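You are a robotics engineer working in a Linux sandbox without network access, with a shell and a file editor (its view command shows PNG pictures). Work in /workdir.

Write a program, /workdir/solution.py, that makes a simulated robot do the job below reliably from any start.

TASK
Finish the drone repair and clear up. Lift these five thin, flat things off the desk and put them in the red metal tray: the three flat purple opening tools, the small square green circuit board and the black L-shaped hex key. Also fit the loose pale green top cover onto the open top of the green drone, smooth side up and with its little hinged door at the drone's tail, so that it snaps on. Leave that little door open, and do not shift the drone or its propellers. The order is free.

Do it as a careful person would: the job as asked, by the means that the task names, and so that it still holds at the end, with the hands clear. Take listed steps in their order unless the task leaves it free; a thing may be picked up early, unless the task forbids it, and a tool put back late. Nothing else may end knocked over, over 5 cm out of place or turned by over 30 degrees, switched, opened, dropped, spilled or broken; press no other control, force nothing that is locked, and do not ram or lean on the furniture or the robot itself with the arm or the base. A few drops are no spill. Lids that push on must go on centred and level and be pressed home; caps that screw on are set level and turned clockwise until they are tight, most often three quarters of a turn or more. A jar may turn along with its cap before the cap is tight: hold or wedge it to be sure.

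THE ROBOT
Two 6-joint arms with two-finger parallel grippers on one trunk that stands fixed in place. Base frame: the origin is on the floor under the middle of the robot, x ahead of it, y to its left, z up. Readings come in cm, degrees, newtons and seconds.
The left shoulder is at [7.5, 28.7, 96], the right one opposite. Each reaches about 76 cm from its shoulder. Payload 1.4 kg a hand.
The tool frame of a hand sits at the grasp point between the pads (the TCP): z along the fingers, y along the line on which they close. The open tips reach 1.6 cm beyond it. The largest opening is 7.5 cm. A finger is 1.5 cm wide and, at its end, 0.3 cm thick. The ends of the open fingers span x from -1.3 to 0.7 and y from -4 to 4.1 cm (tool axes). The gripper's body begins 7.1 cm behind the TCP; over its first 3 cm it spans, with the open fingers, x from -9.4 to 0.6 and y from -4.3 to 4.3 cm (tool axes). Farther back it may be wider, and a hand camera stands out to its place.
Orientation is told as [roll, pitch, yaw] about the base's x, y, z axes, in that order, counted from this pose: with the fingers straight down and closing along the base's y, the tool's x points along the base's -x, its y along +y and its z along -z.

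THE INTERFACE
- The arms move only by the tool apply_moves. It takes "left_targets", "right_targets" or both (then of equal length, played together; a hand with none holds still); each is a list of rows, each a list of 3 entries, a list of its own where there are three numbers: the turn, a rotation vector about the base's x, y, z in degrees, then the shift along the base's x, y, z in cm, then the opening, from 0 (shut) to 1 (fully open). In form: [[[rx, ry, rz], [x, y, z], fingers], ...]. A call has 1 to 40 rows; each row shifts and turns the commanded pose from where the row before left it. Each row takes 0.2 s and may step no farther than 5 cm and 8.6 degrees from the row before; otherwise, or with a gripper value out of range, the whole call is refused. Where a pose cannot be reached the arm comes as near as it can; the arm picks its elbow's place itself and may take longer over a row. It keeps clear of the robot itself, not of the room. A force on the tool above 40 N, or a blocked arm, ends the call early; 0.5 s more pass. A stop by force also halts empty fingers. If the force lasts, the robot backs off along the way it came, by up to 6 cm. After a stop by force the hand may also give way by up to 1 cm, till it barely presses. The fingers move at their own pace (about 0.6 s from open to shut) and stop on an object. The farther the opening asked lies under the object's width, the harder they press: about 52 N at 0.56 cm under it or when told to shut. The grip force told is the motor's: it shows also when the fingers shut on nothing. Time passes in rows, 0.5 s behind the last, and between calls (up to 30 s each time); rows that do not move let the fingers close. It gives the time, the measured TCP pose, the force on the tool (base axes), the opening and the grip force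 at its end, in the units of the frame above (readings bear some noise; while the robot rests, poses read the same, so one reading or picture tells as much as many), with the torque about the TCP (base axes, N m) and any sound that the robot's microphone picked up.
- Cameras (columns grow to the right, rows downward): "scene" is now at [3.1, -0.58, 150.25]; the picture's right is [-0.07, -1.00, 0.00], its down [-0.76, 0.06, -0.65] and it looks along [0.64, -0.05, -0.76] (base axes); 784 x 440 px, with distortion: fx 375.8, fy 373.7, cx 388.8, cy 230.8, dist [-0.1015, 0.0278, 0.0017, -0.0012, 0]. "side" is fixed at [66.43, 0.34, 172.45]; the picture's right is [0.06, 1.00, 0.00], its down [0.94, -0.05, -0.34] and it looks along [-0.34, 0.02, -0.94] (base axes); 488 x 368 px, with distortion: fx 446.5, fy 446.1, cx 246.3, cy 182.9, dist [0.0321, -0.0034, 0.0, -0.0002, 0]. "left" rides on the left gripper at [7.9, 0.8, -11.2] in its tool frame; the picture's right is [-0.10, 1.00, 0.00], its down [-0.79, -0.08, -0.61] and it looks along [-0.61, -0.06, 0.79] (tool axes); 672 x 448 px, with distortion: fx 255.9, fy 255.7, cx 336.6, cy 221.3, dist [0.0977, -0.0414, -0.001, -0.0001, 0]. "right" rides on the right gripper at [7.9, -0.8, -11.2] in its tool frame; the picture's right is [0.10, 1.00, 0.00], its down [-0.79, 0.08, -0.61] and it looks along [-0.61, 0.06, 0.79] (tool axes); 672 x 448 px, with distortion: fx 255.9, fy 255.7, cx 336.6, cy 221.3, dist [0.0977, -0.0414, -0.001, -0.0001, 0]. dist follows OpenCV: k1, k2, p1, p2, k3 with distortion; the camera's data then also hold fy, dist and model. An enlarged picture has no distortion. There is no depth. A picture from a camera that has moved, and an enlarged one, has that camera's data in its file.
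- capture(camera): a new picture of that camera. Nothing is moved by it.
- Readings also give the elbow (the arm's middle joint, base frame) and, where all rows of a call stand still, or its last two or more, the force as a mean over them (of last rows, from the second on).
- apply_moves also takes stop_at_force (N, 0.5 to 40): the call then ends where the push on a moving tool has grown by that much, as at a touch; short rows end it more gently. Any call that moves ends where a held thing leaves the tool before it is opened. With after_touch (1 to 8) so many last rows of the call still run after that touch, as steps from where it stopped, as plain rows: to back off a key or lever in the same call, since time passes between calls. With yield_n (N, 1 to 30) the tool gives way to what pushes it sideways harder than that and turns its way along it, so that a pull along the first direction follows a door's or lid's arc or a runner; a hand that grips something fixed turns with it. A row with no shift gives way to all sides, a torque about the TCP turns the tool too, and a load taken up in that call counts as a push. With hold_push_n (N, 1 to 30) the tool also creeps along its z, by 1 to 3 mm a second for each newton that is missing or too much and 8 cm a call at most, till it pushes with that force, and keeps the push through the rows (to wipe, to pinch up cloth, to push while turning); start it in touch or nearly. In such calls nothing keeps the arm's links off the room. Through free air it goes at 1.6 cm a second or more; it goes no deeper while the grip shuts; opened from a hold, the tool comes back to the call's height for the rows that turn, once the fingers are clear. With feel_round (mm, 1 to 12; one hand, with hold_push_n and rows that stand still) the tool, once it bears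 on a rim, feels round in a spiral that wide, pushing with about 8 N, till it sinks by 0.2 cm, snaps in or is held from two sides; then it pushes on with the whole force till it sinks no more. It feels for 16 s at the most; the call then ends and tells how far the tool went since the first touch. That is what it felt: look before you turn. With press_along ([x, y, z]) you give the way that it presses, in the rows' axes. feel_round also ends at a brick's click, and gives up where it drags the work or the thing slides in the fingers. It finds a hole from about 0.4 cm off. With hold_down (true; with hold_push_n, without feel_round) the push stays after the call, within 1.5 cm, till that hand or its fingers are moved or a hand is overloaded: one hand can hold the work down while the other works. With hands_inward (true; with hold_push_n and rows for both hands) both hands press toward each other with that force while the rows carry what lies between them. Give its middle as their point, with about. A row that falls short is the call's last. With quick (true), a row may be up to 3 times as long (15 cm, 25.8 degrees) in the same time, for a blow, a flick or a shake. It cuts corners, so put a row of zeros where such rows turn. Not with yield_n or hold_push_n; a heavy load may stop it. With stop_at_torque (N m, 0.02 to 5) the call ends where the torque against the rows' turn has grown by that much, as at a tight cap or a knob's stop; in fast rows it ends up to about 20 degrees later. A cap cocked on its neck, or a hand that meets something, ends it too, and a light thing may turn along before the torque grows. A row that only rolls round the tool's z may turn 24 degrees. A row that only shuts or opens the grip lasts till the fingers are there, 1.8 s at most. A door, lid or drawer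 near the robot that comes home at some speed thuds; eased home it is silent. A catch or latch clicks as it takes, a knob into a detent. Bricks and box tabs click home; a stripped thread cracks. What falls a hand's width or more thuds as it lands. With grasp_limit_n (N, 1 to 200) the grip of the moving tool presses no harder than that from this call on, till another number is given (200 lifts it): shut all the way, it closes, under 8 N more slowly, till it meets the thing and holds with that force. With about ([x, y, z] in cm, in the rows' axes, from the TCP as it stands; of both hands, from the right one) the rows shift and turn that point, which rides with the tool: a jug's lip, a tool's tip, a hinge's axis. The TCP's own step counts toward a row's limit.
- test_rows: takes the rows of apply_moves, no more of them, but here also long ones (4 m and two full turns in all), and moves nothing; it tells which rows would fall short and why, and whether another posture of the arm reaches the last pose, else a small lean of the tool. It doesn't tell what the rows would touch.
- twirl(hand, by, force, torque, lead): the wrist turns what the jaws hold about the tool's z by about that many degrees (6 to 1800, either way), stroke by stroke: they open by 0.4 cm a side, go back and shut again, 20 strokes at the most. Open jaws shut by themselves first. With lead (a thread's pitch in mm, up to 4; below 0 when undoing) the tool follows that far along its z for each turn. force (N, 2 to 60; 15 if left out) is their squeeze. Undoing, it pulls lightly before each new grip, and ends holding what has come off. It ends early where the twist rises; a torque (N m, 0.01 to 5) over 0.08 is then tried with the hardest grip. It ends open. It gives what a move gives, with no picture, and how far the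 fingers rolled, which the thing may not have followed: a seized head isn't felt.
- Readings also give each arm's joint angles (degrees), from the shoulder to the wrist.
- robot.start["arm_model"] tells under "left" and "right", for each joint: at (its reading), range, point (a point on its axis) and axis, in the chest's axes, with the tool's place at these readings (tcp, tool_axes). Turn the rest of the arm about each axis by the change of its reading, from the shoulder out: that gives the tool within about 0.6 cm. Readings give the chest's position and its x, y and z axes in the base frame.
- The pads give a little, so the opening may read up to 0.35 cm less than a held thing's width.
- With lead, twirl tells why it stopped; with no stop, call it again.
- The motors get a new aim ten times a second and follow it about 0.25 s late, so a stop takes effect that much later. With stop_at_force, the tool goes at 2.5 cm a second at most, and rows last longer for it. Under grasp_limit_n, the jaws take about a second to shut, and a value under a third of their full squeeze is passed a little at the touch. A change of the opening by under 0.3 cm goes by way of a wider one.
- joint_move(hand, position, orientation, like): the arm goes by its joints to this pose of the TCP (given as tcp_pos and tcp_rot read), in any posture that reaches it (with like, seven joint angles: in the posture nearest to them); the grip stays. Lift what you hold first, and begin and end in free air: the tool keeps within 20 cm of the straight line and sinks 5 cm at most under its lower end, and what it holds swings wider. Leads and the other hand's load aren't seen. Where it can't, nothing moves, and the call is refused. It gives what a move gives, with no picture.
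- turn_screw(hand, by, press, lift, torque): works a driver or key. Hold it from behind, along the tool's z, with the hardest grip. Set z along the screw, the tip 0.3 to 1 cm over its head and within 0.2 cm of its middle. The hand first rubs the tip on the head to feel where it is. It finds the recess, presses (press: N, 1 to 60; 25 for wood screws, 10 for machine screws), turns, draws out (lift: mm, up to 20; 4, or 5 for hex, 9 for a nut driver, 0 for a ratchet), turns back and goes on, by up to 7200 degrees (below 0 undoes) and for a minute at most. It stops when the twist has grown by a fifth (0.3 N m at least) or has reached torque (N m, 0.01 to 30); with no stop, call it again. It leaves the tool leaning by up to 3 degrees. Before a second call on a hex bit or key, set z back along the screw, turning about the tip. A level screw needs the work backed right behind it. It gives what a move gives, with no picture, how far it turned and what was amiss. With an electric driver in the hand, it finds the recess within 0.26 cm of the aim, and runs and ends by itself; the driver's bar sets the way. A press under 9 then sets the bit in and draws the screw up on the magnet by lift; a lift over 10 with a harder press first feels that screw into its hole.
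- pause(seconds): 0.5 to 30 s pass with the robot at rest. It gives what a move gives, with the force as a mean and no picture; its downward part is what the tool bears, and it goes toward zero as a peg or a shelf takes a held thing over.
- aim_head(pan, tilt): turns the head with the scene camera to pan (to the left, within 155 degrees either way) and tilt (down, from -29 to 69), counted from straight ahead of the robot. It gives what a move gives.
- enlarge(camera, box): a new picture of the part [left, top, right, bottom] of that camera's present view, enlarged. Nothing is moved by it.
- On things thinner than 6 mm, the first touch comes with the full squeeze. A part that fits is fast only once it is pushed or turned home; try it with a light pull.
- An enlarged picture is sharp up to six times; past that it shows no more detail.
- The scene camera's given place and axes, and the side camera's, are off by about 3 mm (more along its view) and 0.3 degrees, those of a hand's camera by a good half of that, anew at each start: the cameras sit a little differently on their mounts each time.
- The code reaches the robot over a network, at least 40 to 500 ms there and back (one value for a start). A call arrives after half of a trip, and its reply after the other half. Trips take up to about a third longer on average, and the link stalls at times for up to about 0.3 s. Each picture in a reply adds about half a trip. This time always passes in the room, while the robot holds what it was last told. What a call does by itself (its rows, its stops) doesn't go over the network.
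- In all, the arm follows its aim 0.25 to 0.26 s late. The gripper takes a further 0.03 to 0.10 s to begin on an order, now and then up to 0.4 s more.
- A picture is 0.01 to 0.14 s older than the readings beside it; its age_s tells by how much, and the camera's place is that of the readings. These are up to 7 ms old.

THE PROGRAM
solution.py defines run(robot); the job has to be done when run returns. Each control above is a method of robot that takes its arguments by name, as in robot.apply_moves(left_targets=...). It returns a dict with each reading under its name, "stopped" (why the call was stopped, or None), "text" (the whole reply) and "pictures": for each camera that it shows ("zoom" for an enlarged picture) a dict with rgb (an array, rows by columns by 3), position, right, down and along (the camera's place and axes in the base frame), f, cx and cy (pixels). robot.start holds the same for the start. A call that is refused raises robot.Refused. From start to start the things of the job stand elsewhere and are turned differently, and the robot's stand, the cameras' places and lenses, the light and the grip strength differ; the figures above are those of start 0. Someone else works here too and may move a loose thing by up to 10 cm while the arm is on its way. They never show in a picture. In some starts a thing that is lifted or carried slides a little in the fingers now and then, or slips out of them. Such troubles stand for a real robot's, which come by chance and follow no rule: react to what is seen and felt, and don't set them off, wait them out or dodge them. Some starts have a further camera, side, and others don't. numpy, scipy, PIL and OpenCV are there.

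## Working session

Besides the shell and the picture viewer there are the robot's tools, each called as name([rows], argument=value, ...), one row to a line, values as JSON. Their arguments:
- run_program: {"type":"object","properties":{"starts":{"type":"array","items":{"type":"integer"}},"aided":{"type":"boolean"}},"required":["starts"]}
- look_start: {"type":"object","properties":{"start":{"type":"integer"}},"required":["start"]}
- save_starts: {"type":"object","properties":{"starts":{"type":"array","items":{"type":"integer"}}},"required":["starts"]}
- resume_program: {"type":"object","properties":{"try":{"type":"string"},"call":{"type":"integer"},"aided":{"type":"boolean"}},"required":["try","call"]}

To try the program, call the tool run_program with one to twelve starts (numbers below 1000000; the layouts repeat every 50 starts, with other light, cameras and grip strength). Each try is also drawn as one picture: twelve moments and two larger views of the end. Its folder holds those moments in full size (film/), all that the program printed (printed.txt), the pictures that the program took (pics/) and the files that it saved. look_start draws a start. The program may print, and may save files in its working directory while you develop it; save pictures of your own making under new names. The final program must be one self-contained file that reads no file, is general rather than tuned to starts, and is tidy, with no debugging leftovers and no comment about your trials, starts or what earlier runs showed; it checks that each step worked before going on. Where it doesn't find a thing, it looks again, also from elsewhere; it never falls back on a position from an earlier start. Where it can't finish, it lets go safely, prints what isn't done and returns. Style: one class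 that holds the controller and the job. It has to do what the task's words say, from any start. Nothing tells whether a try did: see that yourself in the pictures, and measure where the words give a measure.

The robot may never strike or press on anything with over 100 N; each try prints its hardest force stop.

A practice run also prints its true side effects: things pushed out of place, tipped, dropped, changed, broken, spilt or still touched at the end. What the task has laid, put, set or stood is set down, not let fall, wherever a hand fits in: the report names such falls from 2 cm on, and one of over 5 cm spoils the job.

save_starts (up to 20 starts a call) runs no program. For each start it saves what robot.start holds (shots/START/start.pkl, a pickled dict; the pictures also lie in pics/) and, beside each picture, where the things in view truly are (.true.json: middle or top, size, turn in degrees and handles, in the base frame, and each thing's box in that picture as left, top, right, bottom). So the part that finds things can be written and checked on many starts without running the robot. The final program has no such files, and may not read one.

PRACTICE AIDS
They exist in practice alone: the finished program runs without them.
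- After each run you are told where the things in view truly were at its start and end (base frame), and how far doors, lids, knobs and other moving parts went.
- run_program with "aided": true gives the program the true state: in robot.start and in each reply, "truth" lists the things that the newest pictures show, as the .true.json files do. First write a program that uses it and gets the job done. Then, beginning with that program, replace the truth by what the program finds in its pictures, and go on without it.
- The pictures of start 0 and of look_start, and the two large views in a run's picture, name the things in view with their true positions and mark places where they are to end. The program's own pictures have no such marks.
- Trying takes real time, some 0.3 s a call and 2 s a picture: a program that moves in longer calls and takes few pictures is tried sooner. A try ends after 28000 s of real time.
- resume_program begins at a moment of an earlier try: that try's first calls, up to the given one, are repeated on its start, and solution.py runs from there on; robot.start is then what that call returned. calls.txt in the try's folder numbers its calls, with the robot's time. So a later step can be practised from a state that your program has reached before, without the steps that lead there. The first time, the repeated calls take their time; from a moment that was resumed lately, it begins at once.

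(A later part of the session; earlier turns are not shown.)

run_program(starts=[132,157,166,133,134,137,139,152,153,168])

```text
start 132: the program ran to its end; ended at 476 s after 322 calls; force stops 0; side effects: none; picture: runs/053_start132/film.png
truly, at the start (base frame, cm): hex key middle [37.8, -12.6, 75.2], turned -107.0 degrees; red battery tray top [51.5, 5.9, 75.2], turned -159.0 degrees; wide opening wedge middle [54.5, -8.6, 75.2], turned -131.0 degrees; pry tool middle [51.7, -14.6, 75.2], turned 86.0 degrees; steel case opener middle [50.3, -28.8, 75.2], turned 62.0 degrees; spare motor board middle [37.2, -30.3, 75.1], turned -91.0 degrees; camera drone middle [48.5, 20.6, 77.1], turned -99.0 degrees; rear right second propeller blade middle [38.4, 9.5, 78.2], turned to -0.2 degrees (shut 0.0, open 360.0); rear right motor middle [39.0, 12.7, 77.5], turned to -0.0 degrees (shut 0.0, open 360.0); rear right first propeller blade middle [41.7, 12.3, 78.2], turned to 0.5 degrees (shut 0.0, open 360.0); rear right drone arm middle [40.6, 14.6, 76.6], turned to -0.0 degrees (shut 0.0, open 100.0); chipped propeller blade middle [39.5, 28.2, 78.0], turned to -0.2 degrees (shut 0.0, open 360.0); front right second propeller blade middle [51.8, 8.4, 80.4], turned to -0.4 degrees (shut 0.0, open 360.0); rear left first propeller blade middle [41.5, 28.1, 77.9], turned to 0.1 degrees (shut 0.0, open 360.0); front right motor middle [51.7, 11.5, 79.7], turned to 0.1 degrees (shut 0.0, open 360.0); front right drone arm middle [51.3, 12.9, 78.3], turned to 0.0 degrees (shut 0.0, open 100.0)
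truly, at the end (base frame, cm): hex key middle [50.6, 5.6, 75.4], turned -82.0 degrees; red battery tray top [51.5, 5.9, 75.2], turned -159.0 degrees; wide opening wedge middle [48.1, 6.5, 76.0], turned -174.0 degrees; pry tool middle [52.7, 3.3, 75.7], turned 133.0 degrees; steel case opener middle [52.0, 3.0, 76.1], turned 95.0 degrees; spare motor board middle [51.9, 3.5, 76.3], turned -65.0 degrees; camera drone middle [48.5, 20.6, 77.1], turned -99.0 degrees; chipped propeller blade middle [39.5, 28.2, 78.0], turned to -0.2 degrees (shut 0.0, open 360.0); rear left first propeller blade middle [41.5, 28.1, 77.9], turned to 0.1 degrees (shut 0.0, open 360.0); rear left drone arm middle [42.1, 28.6, 76.4], turned to 0.0 degrees (shut 0.0, open 100.0); battery door middle [42.4, 21.7, 79.5], turned to 0.1 degrees (shut 75.0, open 0.0); front left first propeller blade middle [52.4, 27.4, 80.0], turned to -0.1 degrees (shut 0.0, open 360.0); front left second propeller blade middle [52.1, 26.5, 80.2], turned to -0.3 degrees (shut 0.0, open 360.0); screw of the front left first propeller blade middle [54.1, 29.5, 80.1], turned -103.0 degrees; front left motor middle [53.9, 29.0, 79.5], turned to 0.0 degrees (shut 0.0, open 360.0); screw of the front left second propeller blade middle [54.2, 28.5, 80.2], turned -103.0 degrees
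truly, parts that move: rear right second propeller blade turns from 0 (shut) to 360 (open) degrees: -0.2 at the start, -0.2 to -0.2 on the way, -0.2 at the end; rear right motor turns from 0 (shut) to 360 (open) degrees: -0 at the start, -0 to -0 on the way, -0 at the end; rear right first propeller blade turns from 0 (shut) to 360 (open) degrees: 0.5 at the start, 0.5 to 0.5 on the way, 0.5 at the end; rear right drone arm turns from 0 (shut) to 100 (open) degrees: -0 at the start, -0 to -0 on the way, -0 at the end; chipped propeller blade turns from 0 (shut) to 360 (open) degrees: -0.2 at the start, -0.2 to -0.2 on the way, -0.2 at the end; front right second propeller blade turns from 0 (shut) to 360 (open) degrees: -0.4 at the start, -0.4 to -0.4 on the way, -0.4 at the end; rear left first propeller blade turns from 0 (shut) to 360 (open) degrees: 0.1 at the start, 0.1 to 0.1 on the way, 0.1 at the end; front right motor turns from 0 (shut) to 360 (open) degrees: 0.1 at the start, 0.1 to 0.1 on the way, 0.1 at the end
Setback: the fingers missed the wedge
Setback: the right arm stopped in row 3 (right hand): the held thing left the tool; the commanded pose is now the measured one
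Setback: the fingers missed the wedge
Done: the five things are in the tray and the cover is on the drone.
snapped True t 473.9 cpu 69

start 157: the program ran to its end; ended at 354 s after 242 calls; force stops 0; side effects: none; picture: runs/053_start157/film.png
truly, at the start (base frame, cm): hex key middle [39.0, -21.7, 75.2], turned 88.0 degrees; red battery tray top [50.4, -3.1, 75.2], turned 102.0 degrees; wide opening wedge middle [54.5, -14.4, 75.2], turned -56.0 degrees; pry tool middle [54.1, -25.5, 75.2], turned -10.0 degrees; steel case opener middle [46.3, -17.0, 75.2], turned -173.0 degrees; spare motor board middle [48.5, -39.0, 75.1], turned 131.0 degrees; camera drone middle [42.8, 13.1, 77.0], turned 107.0 degrees; front left second propeller blade middle [42.1, 6.2, 80.2], turned to 0.0 degrees (shut 0.0, open 360.0); front left motor middle [41.7, 3.2, 79.5], turned to -0.0 degrees (shut 0.0, open 360.0); front left first propeller blade middle [42.3, 5.3, 80.0], turned to 0.0 degrees (shut 0.0, open 360.0); drone camera middle [36.8, 10.7, 77.1], turned to 0.0 degrees (shut 0.0, open -85.0); front right first propeller blade middle [33.6, 18.5, 80.1], turned to -0.0 degrees (shut 0.0, open 360.0); front left drone arm middle [41.7, 4.6, 78.1], turned to 0.0 degrees (shut 0.0, open 100.0); front right motor middle [35.8, 19.9, 79.5], turned to 0.0 degrees (shut 0.0, open 360.0); front right drone arm middle [36.8, 18.7, 78.1], turned to 0.0 degrees (shut 0.0, open 100.0); front right second propeller blade middle [34.3, 22.6, 80.1], turned to -0.0 degrees (shut 0.0, open 360.0)
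truly, at the end (base frame, cm): hex key middle [50.0, -2.0, 75.4], turned -29.0 degrees; red battery tray top [50.4, -3.1, 75.2], turned 102.0 degrees; wide opening wedge middle [49.8, -2.6, 75.7], turned -31.0 degrees; pry tool middle [51.6, -2.1, 75.7], turned -37.0 degrees; steel case opener middle [52.8, -3.0, 75.7], turned 150.0 degrees; spare motor board middle [50.7, -1.1, 75.9], turned 36.0 degrees; camera drone middle [42.9, 13.2, 77.0], turned 108.0 degrees; front right second propeller blade middle [34.4, 22.6, 80.1], turned to -0.1 degrees (shut 0.0, open 360.0); screw of the front right second propeller blade middle [35.2, 20.1, 80.2], turned 104.0 degrees; screw of the front right first propeller blade middle [36.0, 19.6, 80.2], turned 104.0 degrees; front right first propeller blade middle [33.7, 18.5, 80.1], turned to -0.1 degrees (shut 0.0, open 360.0); front right motor middle [35.9, 19.9, 79.5], turned to -0.0 degrees (shut 0.0, open 360.0); rear right second propeller blade middle [46.9, 27.7, 78.0], turned to -0.0 degrees (shut 0.0, open 360.0); front right drone arm middle [36.9, 18.7, 78.1], turned to 0.0 degrees (shut 0.0, open 100.0); rear right first propeller blade middle [45.2, 23.7, 78.0], turned to 0.2 degrees (shut 0.0, open 360.0); screw of the rear right second propeller blade middle [47.2, 25.0, 78.1], turned 104.0 degrees
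truly, parts that move: front left second propeller blade turns from 0 (shut) to 360 (open) degrees: 0 at the start, 0 to 0.3 on the way, 0.3 at the end; front left motor turns from 0 (shut) to 360 (open) degrees: -0 at the start, -0 to -0 on the way, 0 at the end; front left first propeller blade turns from 0 (shut) to 360 (open) degrees: 0 at the start, 0 to 0.4 on the way, 0.4 at the end; drone camera turns from 0 (shut) to -85 (open) degrees: 0 at the start, 0 to 0 on the way, 0 at the end; front right first propeller blade turns from 0 (shut) to 360 (open) degrees: -0 at the start, -0.1 to -0 on the way, -0.1 at the end; front left drone arm turns from 0 (shut) to 100 (open) degrees: 0 at the start, 0 to 0 on the way, 0 at the end; front right motor turns from 0 (shut) to 360 (open) degrees: 0 at the start, 0 to 0 on the way, -0 at the end; front right drone arm turns from 0 (shut) to 100 (open) degrees: 0 at the start, 0 to 0 on the way, 0 at the end
Done: the five things are in the tray and the cover is on the drone.
snapped True t 352.6 cpu 48

start 166: the program ran to its end; ended at 516 s after 325 calls; force stops 0; side effects: none; picture: runs/053_start166/film.png
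truly, at the start (base frame, cm): hex key middle [34.0, -18.0, 75.2], turned 90.0 degrees; red battery tray top [41.5, -2.8, 75.2], turned 90.0 degrees; wide opening wedge middle [42.4, -16.8, 75.2], turned 178.0 degrees; pry tool middle [48.6, -14.0, 75.2], turned -28.0 degrees; steel case opener middle [49.7, -22.6, 75.2], turned -49.0 degrees; spare motor board middle [40.5, -35.2, 75.1], turned -78.0 degrees; camera drone middle [40.3, 12.0, 77.0], turned -152.0 degrees; front right second propeller blade middle [32.5, 2.0, 80.1], turned to -0.0 degrees (shut 0.0, open 360.0); front right motor middle [34.9, 4.0, 79.5], turned to 0.0 degrees (shut 0.0, open 360.0); front right first propeller blade middle [36.6, 2.0, 80.1], turned to -0.0 degrees (shut 0.0, open 360.0); rear right first propeller blade middle [29.6, 12.4, 78.0], turned to 0.0 degrees (shut 0.0, open 360.0); rear right second propeller blade middle [25.3, 13.4, 78.0], turned to -0.0 degrees (shut 0.0, open 360.0); front right drone arm middle [35.9, 5.1, 78.1], turned to 0.0 degrees (shut 0.0, open 100.0); rear right motor middle [28.4, 14.8, 77.4], turned to 0.0 degrees (shut 0.0, open 360.0); rear right drone arm middle [30.8, 14.8, 76.5], turned to 0.0 degrees (shut 0.0, open 100.0); drone camera middle [43.8, 6.6, 77.1], turned to 0.0 degrees (shut 0.0, open -85.0)
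truly, at the end (base frame, cm): hex key middle [41.6, -5.6, 75.4], turned 173.0 degrees; red battery tray top [41.5, -2.8, 75.2], turned 90.0 degrees; wide opening wedge middle [42.9, -1.9, 75.6], turned -129.0 degrees; pry tool middle [40.0, -2.5, 75.5], turned -109.0 degrees; steel case opener middle [40.4, -4.7, 76.0], turned -65.0 degrees; spare motor board middle [44.1, -2.9, 76.2], turned -89.0 degrees; camera drone middle [40.5, 11.8, 77.0], turned -152.0 degrees; chipped propeller blade middle [41.1, 23.5, 78.1], turned to 0.0 degrees (shut 0.0, open 360.0); screw of the chipped propeller blade middle [43.7, 23.8, 78.2], turned -156.0 degrees; battery door middle [37.6, 17.3, 79.5], turned to 0.1 degrees (shut 75.0, open 0.0); rear left first propeller blade middle [42.2, 21.9, 78.0], turned to -0.2 degrees (shut 0.0, open 360.0); rear right motor middle [28.5, 14.6, 77.4], turned to 0.0 degrees (shut 0.0, open 360.0); rear left motor middle [44.1, 23.8, 77.4], turned to -0.0 degrees (shut 0.0, open 360.0); rear right second propeller blade middle [25.5, 13.2, 78.0], turned to -0.2 degrees (shut 0.0, open 360.0); screw of the rear left first propeller blade middle [44.7, 23.4, 78.1], turned -156.0 degrees; rear right drone arm middle [30.9, 14.5, 76.5], turned to 0.0 degrees (shut 0.0, open 100.0)
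truly, parts that move: front right second propeller blade turns from 0 (shut) to 360 (open) degrees: -0 at the start, -0 to -0 on the way, -0 at the end; front right motor turns from 0 (shut) to 360 (open) degrees: 0 at the start, 0 to 0 on the way, 0 at the end; front right first propeller blade turns from 0 (shut) to 360 (open) degrees: -0 at the start, -0 to -0 on the way, -0 at the end; rear right first propeller blade turns from 0 (shut) to 360 (open) degrees: 0 at the start, 0 to 0 on the way, 0 at the end; rear right second propeller blade turns from 0 (shut) to 360 (open) degrees: -0 at the start, -0.2 to -0 on the way, -0.2 at the end; front right drone arm turns from 0 (shut) to 100 (open) degrees: 0 at the start, 0 to 0.3 on the way, 0 at the end; rear right motor turns from 0 (shut) to 360 (open) degrees: 0 at the start, 0 to 0 on the way, 0 at the end; rear right drone arm turns from 0 (shut) to 100 (open) degrees: 0 at the start, 0 to 0 on the way, 0 at the end
Setback: the right arm stopped in row 2 (right hand): the held thing left the tool; the commanded pose is now the measured one
Setback: the right arm stopped in row 10 (right hand): the held thing left the tool; the commanded pose is now the measured one
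Setback: the right arm stopped in row 1 (right hand): the held thing left the tool; the commanded pose is now the measured one
Done: the five things are in the tray and the cover is on the drone.
snapped True t 513.3 cpu 80

start 133: the program ran to its end; ended at 470 s after 324 calls; force stops 0; side effects: spare motor board was let fall 3 cm into its place; picture: runs/053_start133/film.png
truly, at the start (base frame, cm): hex key middle [41.5, -25.6, 75.2], turned 62.0 degrees; red battery tray top [49.2, -5.7, 75.2], turned -173.0 degrees; wide opening wedge middle [46.0, -15.5, 75.2], turned 87.0 degrees; pry tool middle [50.7, -21.1, 75.2], turned 56.0 degrees; steel case opener middle [53.2, -28.9, 75.2], turned 125.0 degrees; spare motor board middle [39.9, -37.0, 75.1], turned -131.0 degrees; camera drone middle [46.4, 10.1, 77.0], turned 166.0 degrees; front right second propeller blade middle [33.8, 7.8, 80.1], turned to -0.0 degrees (shut 0.0, open 360.0); front right first propeller blade middle [37.0, 5.1, 80.1], turned to -0.0 degrees (shut 0.0, open 360.0); front right motor middle [37.0, 7.7, 79.5], turned to 0.0 degrees (shut 0.0, open 360.0); front right drone arm middle [38.4, 7.9, 78.1], turned to 0.0 degrees (shut 0.0, open 100.0); rear right first propeller blade middle [38.6, 17.6, 78.0], turned to 0.0 degrees (shut 0.0, open 360.0); rear right second propeller blade middle [36.2, 21.1, 78.0], turned to -0.0 degrees (shut 0.0, open 360.0); rear right motor middle [39.4, 20.2, 77.4], turned to 0.0 degrees (shut 0.0, open 360.0); drone camera middle [45.3, 3.7, 77.1], turned to 0.0 degrees (shut 0.0, open -85.0); rear right drone arm middle [41.1, 18.5, 76.5], turned to 0.0 degrees (shut 0.0, open 100.0)
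truly, at the end (base frame, cm): hex key middle [51.4, -5.5, 75.4], turned -89.0 degrees; red battery tray top [49.2, -5.7, 75.2], turned -173.0 degrees; wide opening wedge middle [48.2, -5.9, 75.3], turned 7.0 degrees; pry tool middle [50.9, -5.2, 75.4], turned 179.0 degrees; steel case opener middle [46.7, -4.1, 75.5], turned -171.0 degrees; spare motor board middle [47.4, -7.8, 75.9], turned 26.0 degrees; camera drone middle [46.4, 9.9, 77.0], turned 166.0 degrees; rear right second propeller blade middle [36.1, 20.9, 78.0], turned to -0.5 degrees (shut 0.0, open 360.0); rear right first propeller blade middle [38.6, 17.3, 78.0], turned to -0.0 degrees (shut 0.0, open 360.0); rear right drone arm middle [41.0, 18.2, 76.5], turned to 0.0 degrees (shut 0.0, open 100.0)
truly, parts that move: front right second propeller blade turns from 0 (shut) to 360 (open) degrees: -0 at the start, -0 to -0 on the way, -0 at the end; front right first propeller blade turns from 0 (shut) to 360 (open) degrees: -0 at the start, -0 to -0 on the way, -0 at the end; front right motor turns from 0 (shut) to 360 (open) degrees: 0 at the start, 0 to 0 on the way, 0 at the end; front right drone arm turns from 0 (shut) to 100 (open) degrees: 0 at the start, 0 to 0.8 on the way, 0 at the end; rear right first propeller blade turns from 0 (shut) to 360 (open) degrees: 0 at the start, 0 to 0 on the way, -0 at the end; rear right second propeller blade turns from 0 (shut) to 360 (open) degrees: -0 at the start, -0.5 to -0 on the way, -0.5 at the end; rear right motor turns from 0 (shut) to 360 (open) degrees: 0 at the start, 0 to 0 on the way, -0 at the end; drone camera turns from 0 (shut) to -85 (open) degrees: 0 at the start, 0 to 0 on the way, 0 at the end
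Setback: the right arm stopped in row 9 (right hand): the held thing left the tool; the commanded pose is now the measured one
Setback: the right arm stopped in row 26 (right hand): the held thing left the tool; the commanded pose is now the measured one
Setback: the left arm stopped in row 6 (left hand): the held thing left the tool; the commanded pose is now the measured one
Setback: the left arm stopped in row 6 (left hand): the held thing left the tool; the commanded pose is now the measured one
Done: the five things are in the tray and the cover is on the drone.
snapped True t 468.6 cpu 64

start 134: the program ran to its end; ended at 375 s after 269 calls; force stops 0; side effects: none; picture: runs/053_start134/film.png
truly, at the start (base frame, cm): hex key middle [38.3, -8.5, 75.2], turned -140.0 degrees; red battery tray top [48.6, 4.0, 75.2], turned -93.0 degrees; wide opening wedge middle [51.4, -7.4, 75.2], turned -82.0 degrees; pry tool middle [53.5, -15.3, 75.2], turned 108.0 degrees; steel case opener middle [47.9, -22.1, 75.2], turned 72.0 degrees; spare motor board middle [38.4, -34.4, 75.1], turned 91.0 degrees; camera drone middle [37.2, 25.3, 77.0], turned 177.0 degrees; front right first propeller blade middle [29.0, 18.6, 80.1], turned to 0.1 degrees (shut 0.0, open 360.0); front right second propeller blade middle [25.4, 20.6, 80.1], turned to -0.2 degrees (shut 0.0, open 360.0); front right motor middle [28.5, 21.1, 79.5], turned to 0.0 degrees (shut 0.0, open 360.0); front right drone arm middle [29.9, 21.6, 78.1], turned to 0.0 degrees (shut 0.0, open 100.0); drone camera middle [37.5, 18.8, 77.1], turned to 0.0 degrees (shut 0.0, open -85.0); front left second propeller blade middle [43.4, 22.3, 80.3], turned to -0.2 degrees (shut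 0.0, open 360.0); front left first propeller blade middle [44.4, 22.2, 80.0], turned to -0.1 degrees (shut 0.0, open 360.0); front left motor middle [46.1, 20.8, 79.6], turned to 0.0 degrees (shut 0.0, open 360.0); front left drone arm middle [44.8, 21.4, 78.2], turned to 0.0 degrees (shut 0.0, open 100.0)
truly, at the end (base frame, cm): hex key middle [47.7, 3.9, 75.4], turned -150.0 degrees; red battery tray top [48.6, 4.0, 75.2], turned -93.0 degrees; wide opening wedge middle [49.4, 4.9, 75.3], turned -59.0 degrees; pry tool middle [49.6, 1.8, 75.4], turned 108.0 degrees; steel case opener middle [49.4, 4.0, 75.7], turned 100.0 degrees; spare motor board middle [47.4, 4.1, 76.1], turned 90.0 degrees; camera drone middle [37.6, 26.0, 77.0], turned -175.0 degrees; rear right second propeller blade middle [24.3, 33.0, 78.0], turned to 0.4 degrees (shut 0.0, open 360.0); rear right motor middle [27.6, 33.2, 77.4], turned to -0.1 degrees (shut 0.0, open 360.0); rear right first propeller blade middle [27.8, 30.5, 78.0], turned to -0.5 degrees (shut 0.0, open 360.0); rear right drone arm middle [29.8, 32.2, 76.5], turned to 0.0 degrees (shut 0.0, open 100.0); battery door middle [37.1, 32.2, 79.5], turned to 0.1 degrees (shut 75.0, open 0.0); chipped propeller blade middle [42.7, 36.6, 78.1], turned to 0.4 degrees (shut 0.0, open 360.0); drone power button middle [35.1, 27.2, 76.7], slid to -0.0 (shut 0.0, open 0.1); front right second propeller blade middle [26.5, 19.8, 80.1], turned to -0.7 degrees (shut 0.0, open 360.0); screw of the front right first propeller blade middle [29.8, 20.7, 80.2], turned -178.0 degrees
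truly, parts that move: front right first propeller blade turns from 0 (shut) to 360 (open) degrees: 0.1 at the start, 0.1 to 0.1 on the way, 0.1 at the end; front right second propeller blade turns from 0 (shut) to 360 (open) degrees: -0.2 at the start, -0.7 to -0.2 on the way, -0.7 at the end; front right motor turns from 0 (shut) to 360 (open) degrees: 0 at the start, 0 to 0 on the way, -0 at the end; front right drone arm turns from 0 (shut) to 100 (open) degrees: 0 at the start, 0 to 0 on the way, 0 at the end; drone camera turns from 0 (shut) to -85 (open) degrees: 0 at the start, 0 to 0 on the way, 0 at the end; front left second propeller blade turns from 0 (shut) to 360 (open) degrees: -0.2 at the start, -1.6 to -0.2 on the way, -1.2 at the end; front left first propeller blade turns from 0 (shut) to 360 (open) degrees: -0.1 at the start, -0.9 to -0.1 on the way, -0.6 at the end; front left motor turns from 0 (shut) to 360 (open) degrees: 0 at the start, 0 to 0 on the way, 0 at the end
Done: the five things are in the tray and the cover is on the drone.
snapped True t 374.1 cpu 52

start 137: the program ran to its end; ended at 657 s after 395 calls; force stops 0; side effects: none; picture: runs/053_start137/film.png
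truly, at the start (base frame, cm): hex key middle [35.8, -27.8, 75.2], turned 172.0 degrees; red battery tray top [40.4, -2.9, 75.2], turned 116.0 degrees; wide opening wedge middle [38.7, -11.0, 75.2], turned 90.0 degrees; pry tool middle [48.8, -25.6, 75.2], turned 116.0 degrees; steel case opener middle [49.5, -16.3, 75.2], turned -122.0 degrees; spare motor board middle [37.5, -35.4, 75.1], turned -74.0 degrees; camera drone middle [39.8, 12.2, 77.1], turned -107.0 degrees; rear right second propeller blade middle [28.4, 2.4, 78.2], turned to -0.2 degrees (shut 0.0, open 360.0); rear right first propeller blade middle [32.1, 4.8, 78.1], turned to 0.0 degrees (shut 0.0, open 360.0); rear right motor middle [29.5, 5.5, 77.5], turned to 0.0 degrees (shut 0.0, open 360.0); rear right drone arm middle [31.2, 7.2, 76.6], turned to 0.1 degrees (shut 0.0, open 100.0); front right motor middle [41.9, 2.7, 79.7], turned to 0.1 degrees (shut 0.0, open 360.0); front right second propeller blade middle [41.6, -0.4, 80.3], turned to -0.3 degrees (shut 0.0, open 360.0); chipped propeller blade middle [31.9, 20.8, 78.0], turned to -0.2 degrees (shut 0.0, open 360.0); front right drone arm middle [41.7, 4.2, 78.3], turned to -0.0 degrees (shut 0.0, open 100.0); rear left first propeller blade middle [33.9, 20.5, 77.9], turned to -0.1 degrees (shut 0.0, open 360.0)
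truly, at the end (base frame, cm): hex key middle [39.0, -3.0, 75.4], turned -31.0 degrees; red battery tray top [40.4, -2.8, 75.2], turned 116.0 degrees; wide opening wedge middle [36.6, -4.2, 75.8], turned -172.0 degrees; pry tool middle [39.9, -2.5, 75.5], turned -148.0 degrees; steel case opener middle [36.6, -5.5, 76.1], turned -134.0 degrees; spare motor board middle [38.3, -5.0, 76.2], turned -56.0 degrees; camera drone middle [40.2, 11.9, 77.1], turned -111.0 degrees; chipped propeller blade middle [32.8, 21.1, 78.0], turned to 0.7 degrees (shut 0.0, open 360.0); rear left first propeller blade middle [34.8, 20.6, 77.9], turned to 0.8 degrees (shut 0.0, open 360.0); rear left drone arm middle [35.5, 21.1, 76.4], turned to 0.0 degrees (shut 0.0, open 100.0); battery door middle [34.4, 14.2, 79.5], turned to 0.1 degrees (shut 75.0, open 0.0); screw of the front left first propeller blade middle [47.3, 19.5, 80.1], turned -99.0 degrees; front left motor middle [47.1, 19.1, 79.5], turned to 15.3 degrees (shut 0.0, open 360.0); screw of the front left second propeller blade middle [47.5, 18.5, 80.2], turned -99.0 degrees; front left drone arm middle [46.2, 17.9, 78.1], turned to 0.1 degrees (shut 0.0, open 100.0); drone top cover middle [41.1, 12.0, 79.0], turned -110.0 degrees
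truly, parts that move: rear right second propeller blade turns from 0 (shut) to 360 (open) degrees: -0.2 at the start, -0.2 to -0.2 on the way, -0.2 at the end; rear right first propeller blade turns from 0 (shut) to 360 (open) degrees: 0 at the start, 0 to 0.1 on the way, 0.1 at the end; rear right motor turns from 0 (shut) to 360 (open) degrees: 0 at the start, 0 to 0 on the way, 0 at the end; rear right drone arm turns from 0 (shut) to 100 (open) degrees: 0.1 at the start, 0 to 0.1 on the way, 0 at the end; front right motor turns from 0 (shut) to 360 (open) degrees: 0.1 at the start, 0.1 to 1.3 on the way, 1.3 at the end; front right second propeller blade turns from 0 (shut) to 360 (open) degrees: -0.3 at the start, -0.3 to -0.3 on the way, -0.3 at the end; chipped propeller blade turns from 0 (shut) to 360 (open) degrees: -0.2 at the start, -0.2 to 0.8 on the way, 0.7 at the end; front right drone arm turns from 0 (shut) to 100 (open) degrees: -0 at the start, -0 to 0.2 on the way, 0.2 at the end
Setback: the left arm stopped in row 15 (left hand): the held thing left the tool; the commanded pose is now the measured one
Setback: the left arm stopped in row 15 (left hand): the held thing left the tool; the commanded pose is now the measured one
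Setback: the cover is no longer where it was
Done: the five things are in the tray and the cover is on the drone.
snapped True t 653.4 cpu 75

start 139: the program ran to its end; ended at 526 s after 316 calls; force stops 0; side effects: none; picture: runs/053_start139/film.png
truly, at the start (base frame, cm): hex key middle [45.5, -22.8, 75.2], turned -98.0 degrees; red battery tray top [51.5, 2.2, 75.2], turned 90.0 degrees; wide opening wedge middle [61.2, 4.2, 75.2], turned 4.0 degrees; pry tool middle [57.9, -11.7, 75.2], turned 111.0 degrees; steel case opener middle [42.6, -12.8, 75.2], turned 10.0 degrees; spare motor board middle [59.5, -20.1, 75.1], turned -106.0 degrees; camera drone middle [47.8, 17.7, 77.0], turned 132.0 degrees; front right first propeller blade middle [37.2, 18.9, 80.1], turned to -0.0 degrees (shut 0.0, open 360.0); front right second propeller blade middle [36.2, 22.9, 80.1], turned to -0.0 degrees (shut 0.0, open 360.0); front right motor middle [38.7, 21.0, 79.5], turned to 0.0 degrees (shut 0.0, open 360.0); front right drone arm middle [40.0, 20.3, 78.1], turned to 0.0 degrees (shut 0.0, open 100.0); drone camera middle [43.4, 13.0, 77.1], turned to 0.0 degrees (shut 0.0, open -85.0); front left second propeller blade middle [50.0, 11.2, 80.2], turned to 0.0 degrees (shut 0.0, open 360.0); front left first propeller blade middle [50.6, 10.4, 80.0], turned to 0.0 degrees (shut 0.0, open 360.0); front left motor middle [50.9, 8.2, 79.5], turned to -0.0 degrees (shut 0.0, open 360.0); front left drone arm middle [50.3, 9.5, 78.1], turned to 0.0 degrees (shut 0.0, open 100.0)
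truly, at the end (base frame, cm): hex key middle [49.9, 3.7, 75.4], turned 15.0 degrees; red battery tray top [51.5, 2.2, 75.2], turned 90.0 degrees; wide opening wedge middle [51.0, -0.2, 76.0], turned -102.0 degrees; pry tool middle [51.4, 0.3, 75.4], turned 91.0 degrees; steel case opener middle [50.0, 2.4, 75.9], turned 149.0 degrees; spare motor board middle [53.5, 1.9, 75.9], turned -85.0 degrees; camera drone middle [47.9, 17.6, 77.0], turned 131.0 degrees; front right second propeller blade middle [36.3, 23.0, 80.1], turned to 0.4 degrees (shut 0.0, open 360.0); rear right second propeller blade middle [45.8, 32.5, 78.0], turned to 0.6 degrees (shut 0.0, open 360.0); screw of the front right first propeller blade middle [39.0, 20.9, 80.2], turned 127.0 degrees; front right motor middle [38.8, 21.1, 79.5], turned to 0.0 degrees (shut 0.0, open 360.0); front right first propeller blade middle [37.3, 19.0, 80.1], turned to -0.0 degrees (shut 0.0, open 360.0); screw of the rear right second propeller blade middle [47.2, 30.2, 78.1], turned 127.0 degrees; rear right first propeller blade middle [45.8, 28.2, 78.0], turned to -0.5 degrees (shut 0.0, open 360.0); screw of the rear right first propeller blade middle [48.0, 29.9, 78.1], turned 127.0 degrees; rear right motor middle [47.9, 29.9, 77.4], turned to -0.0 degrees (shut 0.0, open 360.0)
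truly, parts that move: front right first propeller blade turns from 0 (shut) to 360 (open) degrees: -0 at the start, -0 to -0 on the way, -0 at the end; front right second propeller blade turns from 0 (shut) to 360 (open) degrees: -0 at the start, -0 to 0.4 on the way, 0.4 at the end; front right motor turns from 0 (shut) to 360 (open) degrees: 0 at the start, 0 to 0 on the way, 0 at the end; front right drone arm turns from 0 (shut) to 100 (open) degrees: 0 at the start, 0 to 0 on the way, 0 at the end; drone camera turns from 0 (shut) to -85 (open) degrees: 0 at the start, 0 to 0.1 on the way, 0.1 at the end; front left second propeller blade turns from 0 (shut) to 360 (open) degrees: 0 at the start, 0 to 0 on the way, -0 at the end; front left first propeller blade turns from 0 (shut) to 360 (open) degrees: 0 at the start, 0 to 0 on the way, -0 at the end; front left motor turns from 0 (shut) to 360 (open) degrees: -0 at the start, -0 to -0 on the way, 0 at the end
Setback: the right arm stopped in row 3 (right hand): the held thing left the tool; the commanded pose is now the measured one
Done: the five things are in the tray and the cover is on the drone.
snapped True t 522.4 cpu 57

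start 152: the program ran to its end; ended at 352 s after 246 calls; force stops 0; side effects: none; picture: runs/053_start152/film.png
truly, at the start (base frame, cm): hex key middle [41.0, -18.2, 75.2], turned 153.0 degrees; red battery tray top [50.3, -1.5, 75.2], turned -89.0 degrees; wide opening wedge middle [47.6, -10.4, 75.2], turned 95.0 degrees; pry tool middle [54.6, -27.9, 75.2], turned 162.0 degrees; steel case opener middle [51.1, -15.6, 75.2], turned -112.0 degrees; spare motor board middle [48.0, -41.0, 75.1], turned -29.0 degrees; camera drone middle [41.5, 13.5, 77.0], turned -96.0 degrees; rear right second propeller blade middle [32.0, 1.8, 78.0], turned to -0.0 degrees (shut 0.0, open 360.0); rear right motor middle [32.5, 5.1, 77.4], turned to 0.0 degrees (shut 0.0, open 360.0); rear right first propeller blade middle [35.2, 4.7, 78.0], turned to 0.0 degrees (shut 0.0, open 360.0); rear right drone arm middle [33.9, 7.0, 76.5], turned to 0.0 degrees (shut 0.0, open 100.0); chipped propeller blade middle [32.2, 20.5, 78.1], turned to -0.0 degrees (shut 0.0, open 360.0); front right motor middle [45.2, 4.5, 79.5], turned to 0.0 degrees (shut 0.0, open 360.0); front right second propeller blade middle [45.5, 1.3, 80.1], turned to -0.0 degrees (shut 0.0, open 360.0); rear left first propeller blade middle [34.2, 20.5, 78.0], turned to 0.0 degrees (shut 0.0, open 360.0); front right drone arm middle [44.8, 5.9, 78.1], turned to 0.0 degrees (shut 0.0, open 100.0)
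truly, at the end (base frame, cm): hex key middle [50.2, -3.6, 75.4], turned -180.0 degrees; red battery tray top [50.3, -1.5, 75.2], turned -89.0 degrees; wide opening wedge middle [49.6, -1.7, 75.9], turned 149.0 degrees; pry tool middle [52.6, -3.4, 75.7], turned -59.0 degrees; steel case opener middle [51.2, -0.2, 75.9], turned -82.0 degrees; spare motor board middle [49.7, -1.8, 76.4], turned -112.0 degrees; camera drone middle [41.4, 13.5, 77.0], turned -97.0 degrees; chipped propeller blade middle [32.1, 20.6, 78.1], turned to 0.6 degrees (shut 0.0, open 360.0); rear left first propeller blade middle [34.1, 20.6, 78.0], turned to 0.4 degrees (shut 0.0, open 360.0); rear left drone arm middle [34.6, 21.3, 76.5], turned to 0.0 degrees (shut 0.0, open 100.0); screw of the front left first propeller blade middle [46.6, 22.5, 80.1], turned -100.0 degrees; battery door middle [35.2, 14.3, 79.5], turned to 0.1 degrees (shut 75.0, open 0.0); front left first propeller blade middle [45.0, 20.4, 80.0], turned to 0.4 degrees (shut 0.0, open 360.0); front left motor middle [46.4, 22.1, 79.5], turned to 0.1 degrees (shut 0.0, open 360.0); screw of the front left second propeller blade middle [46.7, 21.6, 80.3], turned -100.0 degrees; front left second propeller blade middle [44.7, 19.5, 80.2], turned to 0.4 degrees (shut 0.0, open 360.0)
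truly, parts that move: rear right second propeller blade turns from 0 (shut) to 360 (open) degrees: -0 at the start, -0 to -0 on the way, -0 at the end; rear right motor turns from 0 (shut) to 360 (open) degrees: 0 at the start, 0 to 0 on the way, 0 at the end; rear right first propeller blade turns from 0 (shut) to 360 (open) degrees: 0 at the start, 0 to 0 on the way, 0 at the end; rear right drone arm turns from 0 (shut) to 100 (open) degrees: 0 at the start, 0 to 0 on the way, 0 at the end; chipped propeller blade turns from 0 (shut) to 360 (open) degrees: -0 at the start, -0 to 0.6 on the way, 0.6 at the end; front right motor turns from 0 (shut) to 360 (open) degrees: 0 at the start, 0 to 0 on the way, 0 at the end; front right second propeller blade turns from 0 (shut) to 360 (open) degrees: -0 at the start, -0 to -0 on the way, -0 at the end; rear left first propeller blade turns from 0 (shut) to 360 (open) degrees: 0 at the start, 0 to 0.4 on the way, 0.4 at the end
Done: the five things are in the tray and the cover is on the drone.
snapped True t 350.7 cpu 49

start 153: the program ran to its end; ended at 398 s after 244 calls; force stops 0; side effects: none; picture: runs/053_start153/film.png
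truly, at the start (base frame, cm): hex key middle [35.1, -22.3, 75.2], turned 62.0 degrees; red battery tray top [41.5, -2.8, 75.2], turned 90.0 degrees; wide opening wedge middle [38.7, -11.0, 75.2], turned 90.0 degrees; pry tool middle [45.9, -13.9, 75.2], turned -85.0 degrees; steel case opener middle [48.7, -24.5, 75.2], turned -115.0 degrees; spare motor board middle [45.6, -31.7, 75.1], turned -141.0 degrees; camera drone middle [42.0, 10.8, 77.1], turned -106.0 degrees; rear right second propeller blade middle [30.6, 1.0, 78.2], turned to -0.2 degrees (shut 0.0, open 360.0); rear right motor middle [31.7, 4.1, 77.5], turned to 0.5 degrees (shut 0.0, open 360.0); rear right first propeller blade middle [34.3, 3.6, 78.1], turned to 4.3 degrees (shut 0.0, open 360.0); rear right drone arm middle [33.4, 5.8, 76.6], turned to 0.0 degrees (shut 0.0, open 100.0); front right second propeller blade middle [43.8, -1.7, 80.3], turned to -0.3 degrees (shut 0.0, open 360.0); front right motor middle [44.1, 1.4, 79.7], turned to 0.1 degrees (shut 0.0, open 360.0); front right drone arm middle [43.9, 2.9, 78.3], turned to 0.0 degrees (shut 0.0, open 100.0); chipped propeller blade middle [34.0, 19.4, 78.0], turned to -0.0 degrees (shut 0.0, open 360.0); front right first propeller blade middle [46.6, 1.3, 80.3], turned to -0.2 degrees (shut 0.0, open 360.0)
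truly, at the end (base frame, cm): hex key middle [41.3, -2.0, 75.4], turned -62.0 degrees; red battery tray top [41.5, -2.8, 75.2], turned 90.0 degrees; wide opening wedge middle [39.6, -0.8, 75.9], turned 119.0 degrees; pry tool middle [39.6, -6.3, 75.4], turned 70.0 degrees; steel case opener middle [36.6, -3.0, 75.8], turned 3.0 degrees; spare motor board middle [42.9, -2.6, 75.9], turned -130.0 degrees; camera drone middle [41.9, 10.9, 77.0], turned -106.0 degrees; chipped propeller blade middle [34.0, 19.5, 78.0], turned to 0.3 degrees (shut 0.0, open 360.0); rear left first propeller blade middle [35.9, 19.2, 77.9], turned to 0.3 degrees (shut 0.0, open 360.0); rear left drone arm middle [36.6, 19.7, 76.5], turned to 0.0 degrees (shut 0.0, open 100.0); battery door middle [35.9, 12.8, 79.5], turned to 0.1 degrees (shut 75.0, open 0.0); front left first propeller blade middle [46.6, 17.2, 80.0], turned to 0.2 degrees (shut 0.0, open 360.0); screw of the front left first propeller blade middle [48.5, 19.0, 80.1], turned -110.0 degrees; front left second propeller blade middle [46.2, 16.3, 80.2], turned to 0.3 degrees (shut 0.0, open 360.0); front left motor middle [48.3, 18.6, 79.5], turned to -0.0 degrees (shut 0.0, open 360.0); screw of the front left second propeller blade middle [48.5, 18.0, 80.2], turned -110.0 degrees
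truly, parts that move: rear right second propeller blade turns from 0 (shut) to 360 (open) degrees: -0.2 at the start, -0.2 to -0.2 on the way, -0.2 at the end; rear right motor turns from 0 (shut) to 360 (open) degrees: 0.5 at the start, 0.5 to 0.5 on the way, 0.5 at the end; rear right first propeller blade turns from 0 (shut) to 360 (open) degrees: 4.3 at the start, 4.3 to 4.3 on the way, 4.3 at the end; rear right drone arm turns from 0 (shut) to 100 (open) degrees: 0 at the start, 0 to 0 on the way, -0 at the end; front right second propeller blade turns from 0 (shut) to 360 (open) degrees: -0.3 at the start, -0.3 to -0.3 on the way, -0.3 at the end; front right motor turns from 0 (shut) to 360 (open) degrees: 0.1 at the start, 0.1 to 0.1 on the way, 0.1 at the end; front right drone arm turns from 0 (shut) to 100 (open) degrees: 0 at the start, 0 to 0.1 on the way, 0 at the end; chipped propeller blade turns from 0 (shut) to 360 (open) degrees: -0 at the start, -0.1 to 0.3 on the way, 0.3 at the end
Done: the five things are in the tray and the cover is on the drone.
snapped True t 394.9 cpu 49

start 168: the program ran to its end; ended at 392 s after 264 calls; force stops 0; side effects: none; picture: runs/053_start168/film.png
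truly, at the start (base frame, cm): hex key middle [40.1, -18.3, 75.2], turned -88.0 degrees; red battery tray top [48.0, -1.5, 75.2], turned 15.0 degrees; wide opening wedge middle [47.1, -16.5, 75.2], turned -47.0 degrees; pry tool middle [57.7, -19.8, 75.2], turned 6.0 degrees; steel case opener middle [43.7, -28.3, 75.2], turned -73.0 degrees; spare motor board middle [52.4, -26.5, 75.1], turned 102.0 degrees; camera drone middle [43.3, 14.3, 77.0], turned 2.0 degrees; rear left motor middle [34.8, 5.0, 77.4], turned to 0.0 degrees (shut 0.0, open 360.0); front left first propeller blade middle [35.9, 16.8, 80.0], turned to 0.0 degrees (shut 0.0, open 360.0); front left motor middle [34.0, 17.9, 79.5], turned to -0.0 degrees (shut 0.0, open 360.0); front left second propeller blade middle [36.8, 16.7, 80.2], turned to 0.0 degrees (shut 0.0, open 360.0); rear left first propeller blade middle [37.3, 6.0, 78.0], turned to 0.0 degrees (shut 0.0, open 360.0); chipped propeller blade middle [37.7, 4.0, 78.1], turned to -0.0 degrees (shut 0.0, open 360.0); rear left drone arm middle [36.7, 6.5, 76.5], turned to 0.0 degrees (shut 0.0, open 100.0); front left drone arm middle [35.4, 17.5, 78.1], turned to 0.0 degrees (shut 0.0, open 100.0); drone camera middle [42.4, 20.7, 77.1], turned to 0.0 degrees (shut 0.0, open -85.0)
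truly, at the end (base frame, cm): hex key middle [50.1, -1.1, 75.4], turned -87.0 degrees; red battery tray top [48.0, -1.5, 75.2], turned 15.0 degrees; wide opening wedge middle [47.0, -1.4, 75.3], turned -164.0 degrees; pry tool middle [47.3, 1.7, 75.8], turned 79.0 degrees; steel case opener middle [48.6, -2.0, 75.8], turned 62.0 degrees; spare motor board middle [48.2, -3.9, 76.0], turned 15.0 degrees; camera drone middle [43.3, 14.3, 77.0], turned 3.0 degrees; screw of the front left first propeller blade middle [33.5, 18.0, 80.1], turned -1.0 degrees; screw of the front left second propeller blade middle [34.5, 18.3, 80.3], turned -1.0 degrees; front left motor middle [34.0, 17.9, 79.5], turned to 0.0 degrees (shut 0.0, open 360.0); front left first propeller blade middle [35.9, 16.7, 80.0], turned to 0.2 degrees (shut 0.0, open 360.0); front left drone arm middle [35.4, 17.5, 78.1], turned to 0.0 degrees (shut 0.0, open 100.0); front left second propeller blade middle [36.8, 16.7, 80.2], turned to 0.4 degrees (shut 0.0, open 360.0); drone camera middle [42.4, 20.7, 77.1], turned to 0.0 degrees (shut 0.0, open -85.0); front right first propeller blade middle [50.9, 21.8, 80.1], turned to -0.5 degrees (shut 0.0, open 360.0)
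truly, parts that move: rear left motor turns from 0 (shut) to 360 (open) degrees: 0 at the start, 0 to 0 on the way, 0 at the end; front left first propeller blade turns from 0 (shut) to 360 (open) degrees: 0 at the start, 0 to 0.2 on the way, 0.2 at the end; front left motor turns from 0 (shut) to 360 (open) degrees: -0 at the start, -0 to -0 on the way, 0 at the end; front left second propeller blade turns from 0 (shut) to 360 (open) degrees: 0 at the start, 0 to 0.4 on the way, 0.4 at the end; rear left first propeller blade turns from 0 (shut) to 360 (open) degrees: 0 at the start, 0 to 0 on the way, 0 at the end; chipped propeller blade turns from 0 (shut) to 360 (open) degrees: -0 at the start, -0 to -0 on the way, -0 at the end; rear left drone arm turns from 0 (shut) to 100 (open) degrees: 0 at the start, 0 to 0 on the way, 0 at the end; front left drone arm turns from 0 (shut) to 100 (open) degrees: 0 at the start, 0 to 0 on the way, 0 at the end
Done: the five things are in the tray and the cover is on the drone.
snapped True t 391.5 cpu 55
```

```bash
cd /workdir && ls runs | tail -15 && wc -l src/*.py && cat mk.sh
```

```text
052_start127
052_start128
052_start132
052_start136
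052_start176
053_start132
053_start133
053_start134
053_start137
053_start139
053_start152
053_start153
053_start157
053_start166
053_start168
   87 src/a_head.py
  143 src/b_cam.py
  263 src/c_shapes.py
  107 src/d_things.py
   90 src/e_arm.py
  272 src/f_plan.py
  773 src/g_job.py
 1735 total
cd /workdir
if [ -n "$1" ]; then cat src/[a-g]_*.py $1 > solution.py
else cat src/[a-g]_*.py | python3 -c "
import sys,re
s=sys.stdin.read().replace('    def note(self, *a):\n        pass\n\n','')
sys.stdout.write(re.sub(r'(?m)^ *self\.note\(.*\n','',s))" > solution.py; fi
python3 -m py_compile solution.py
```

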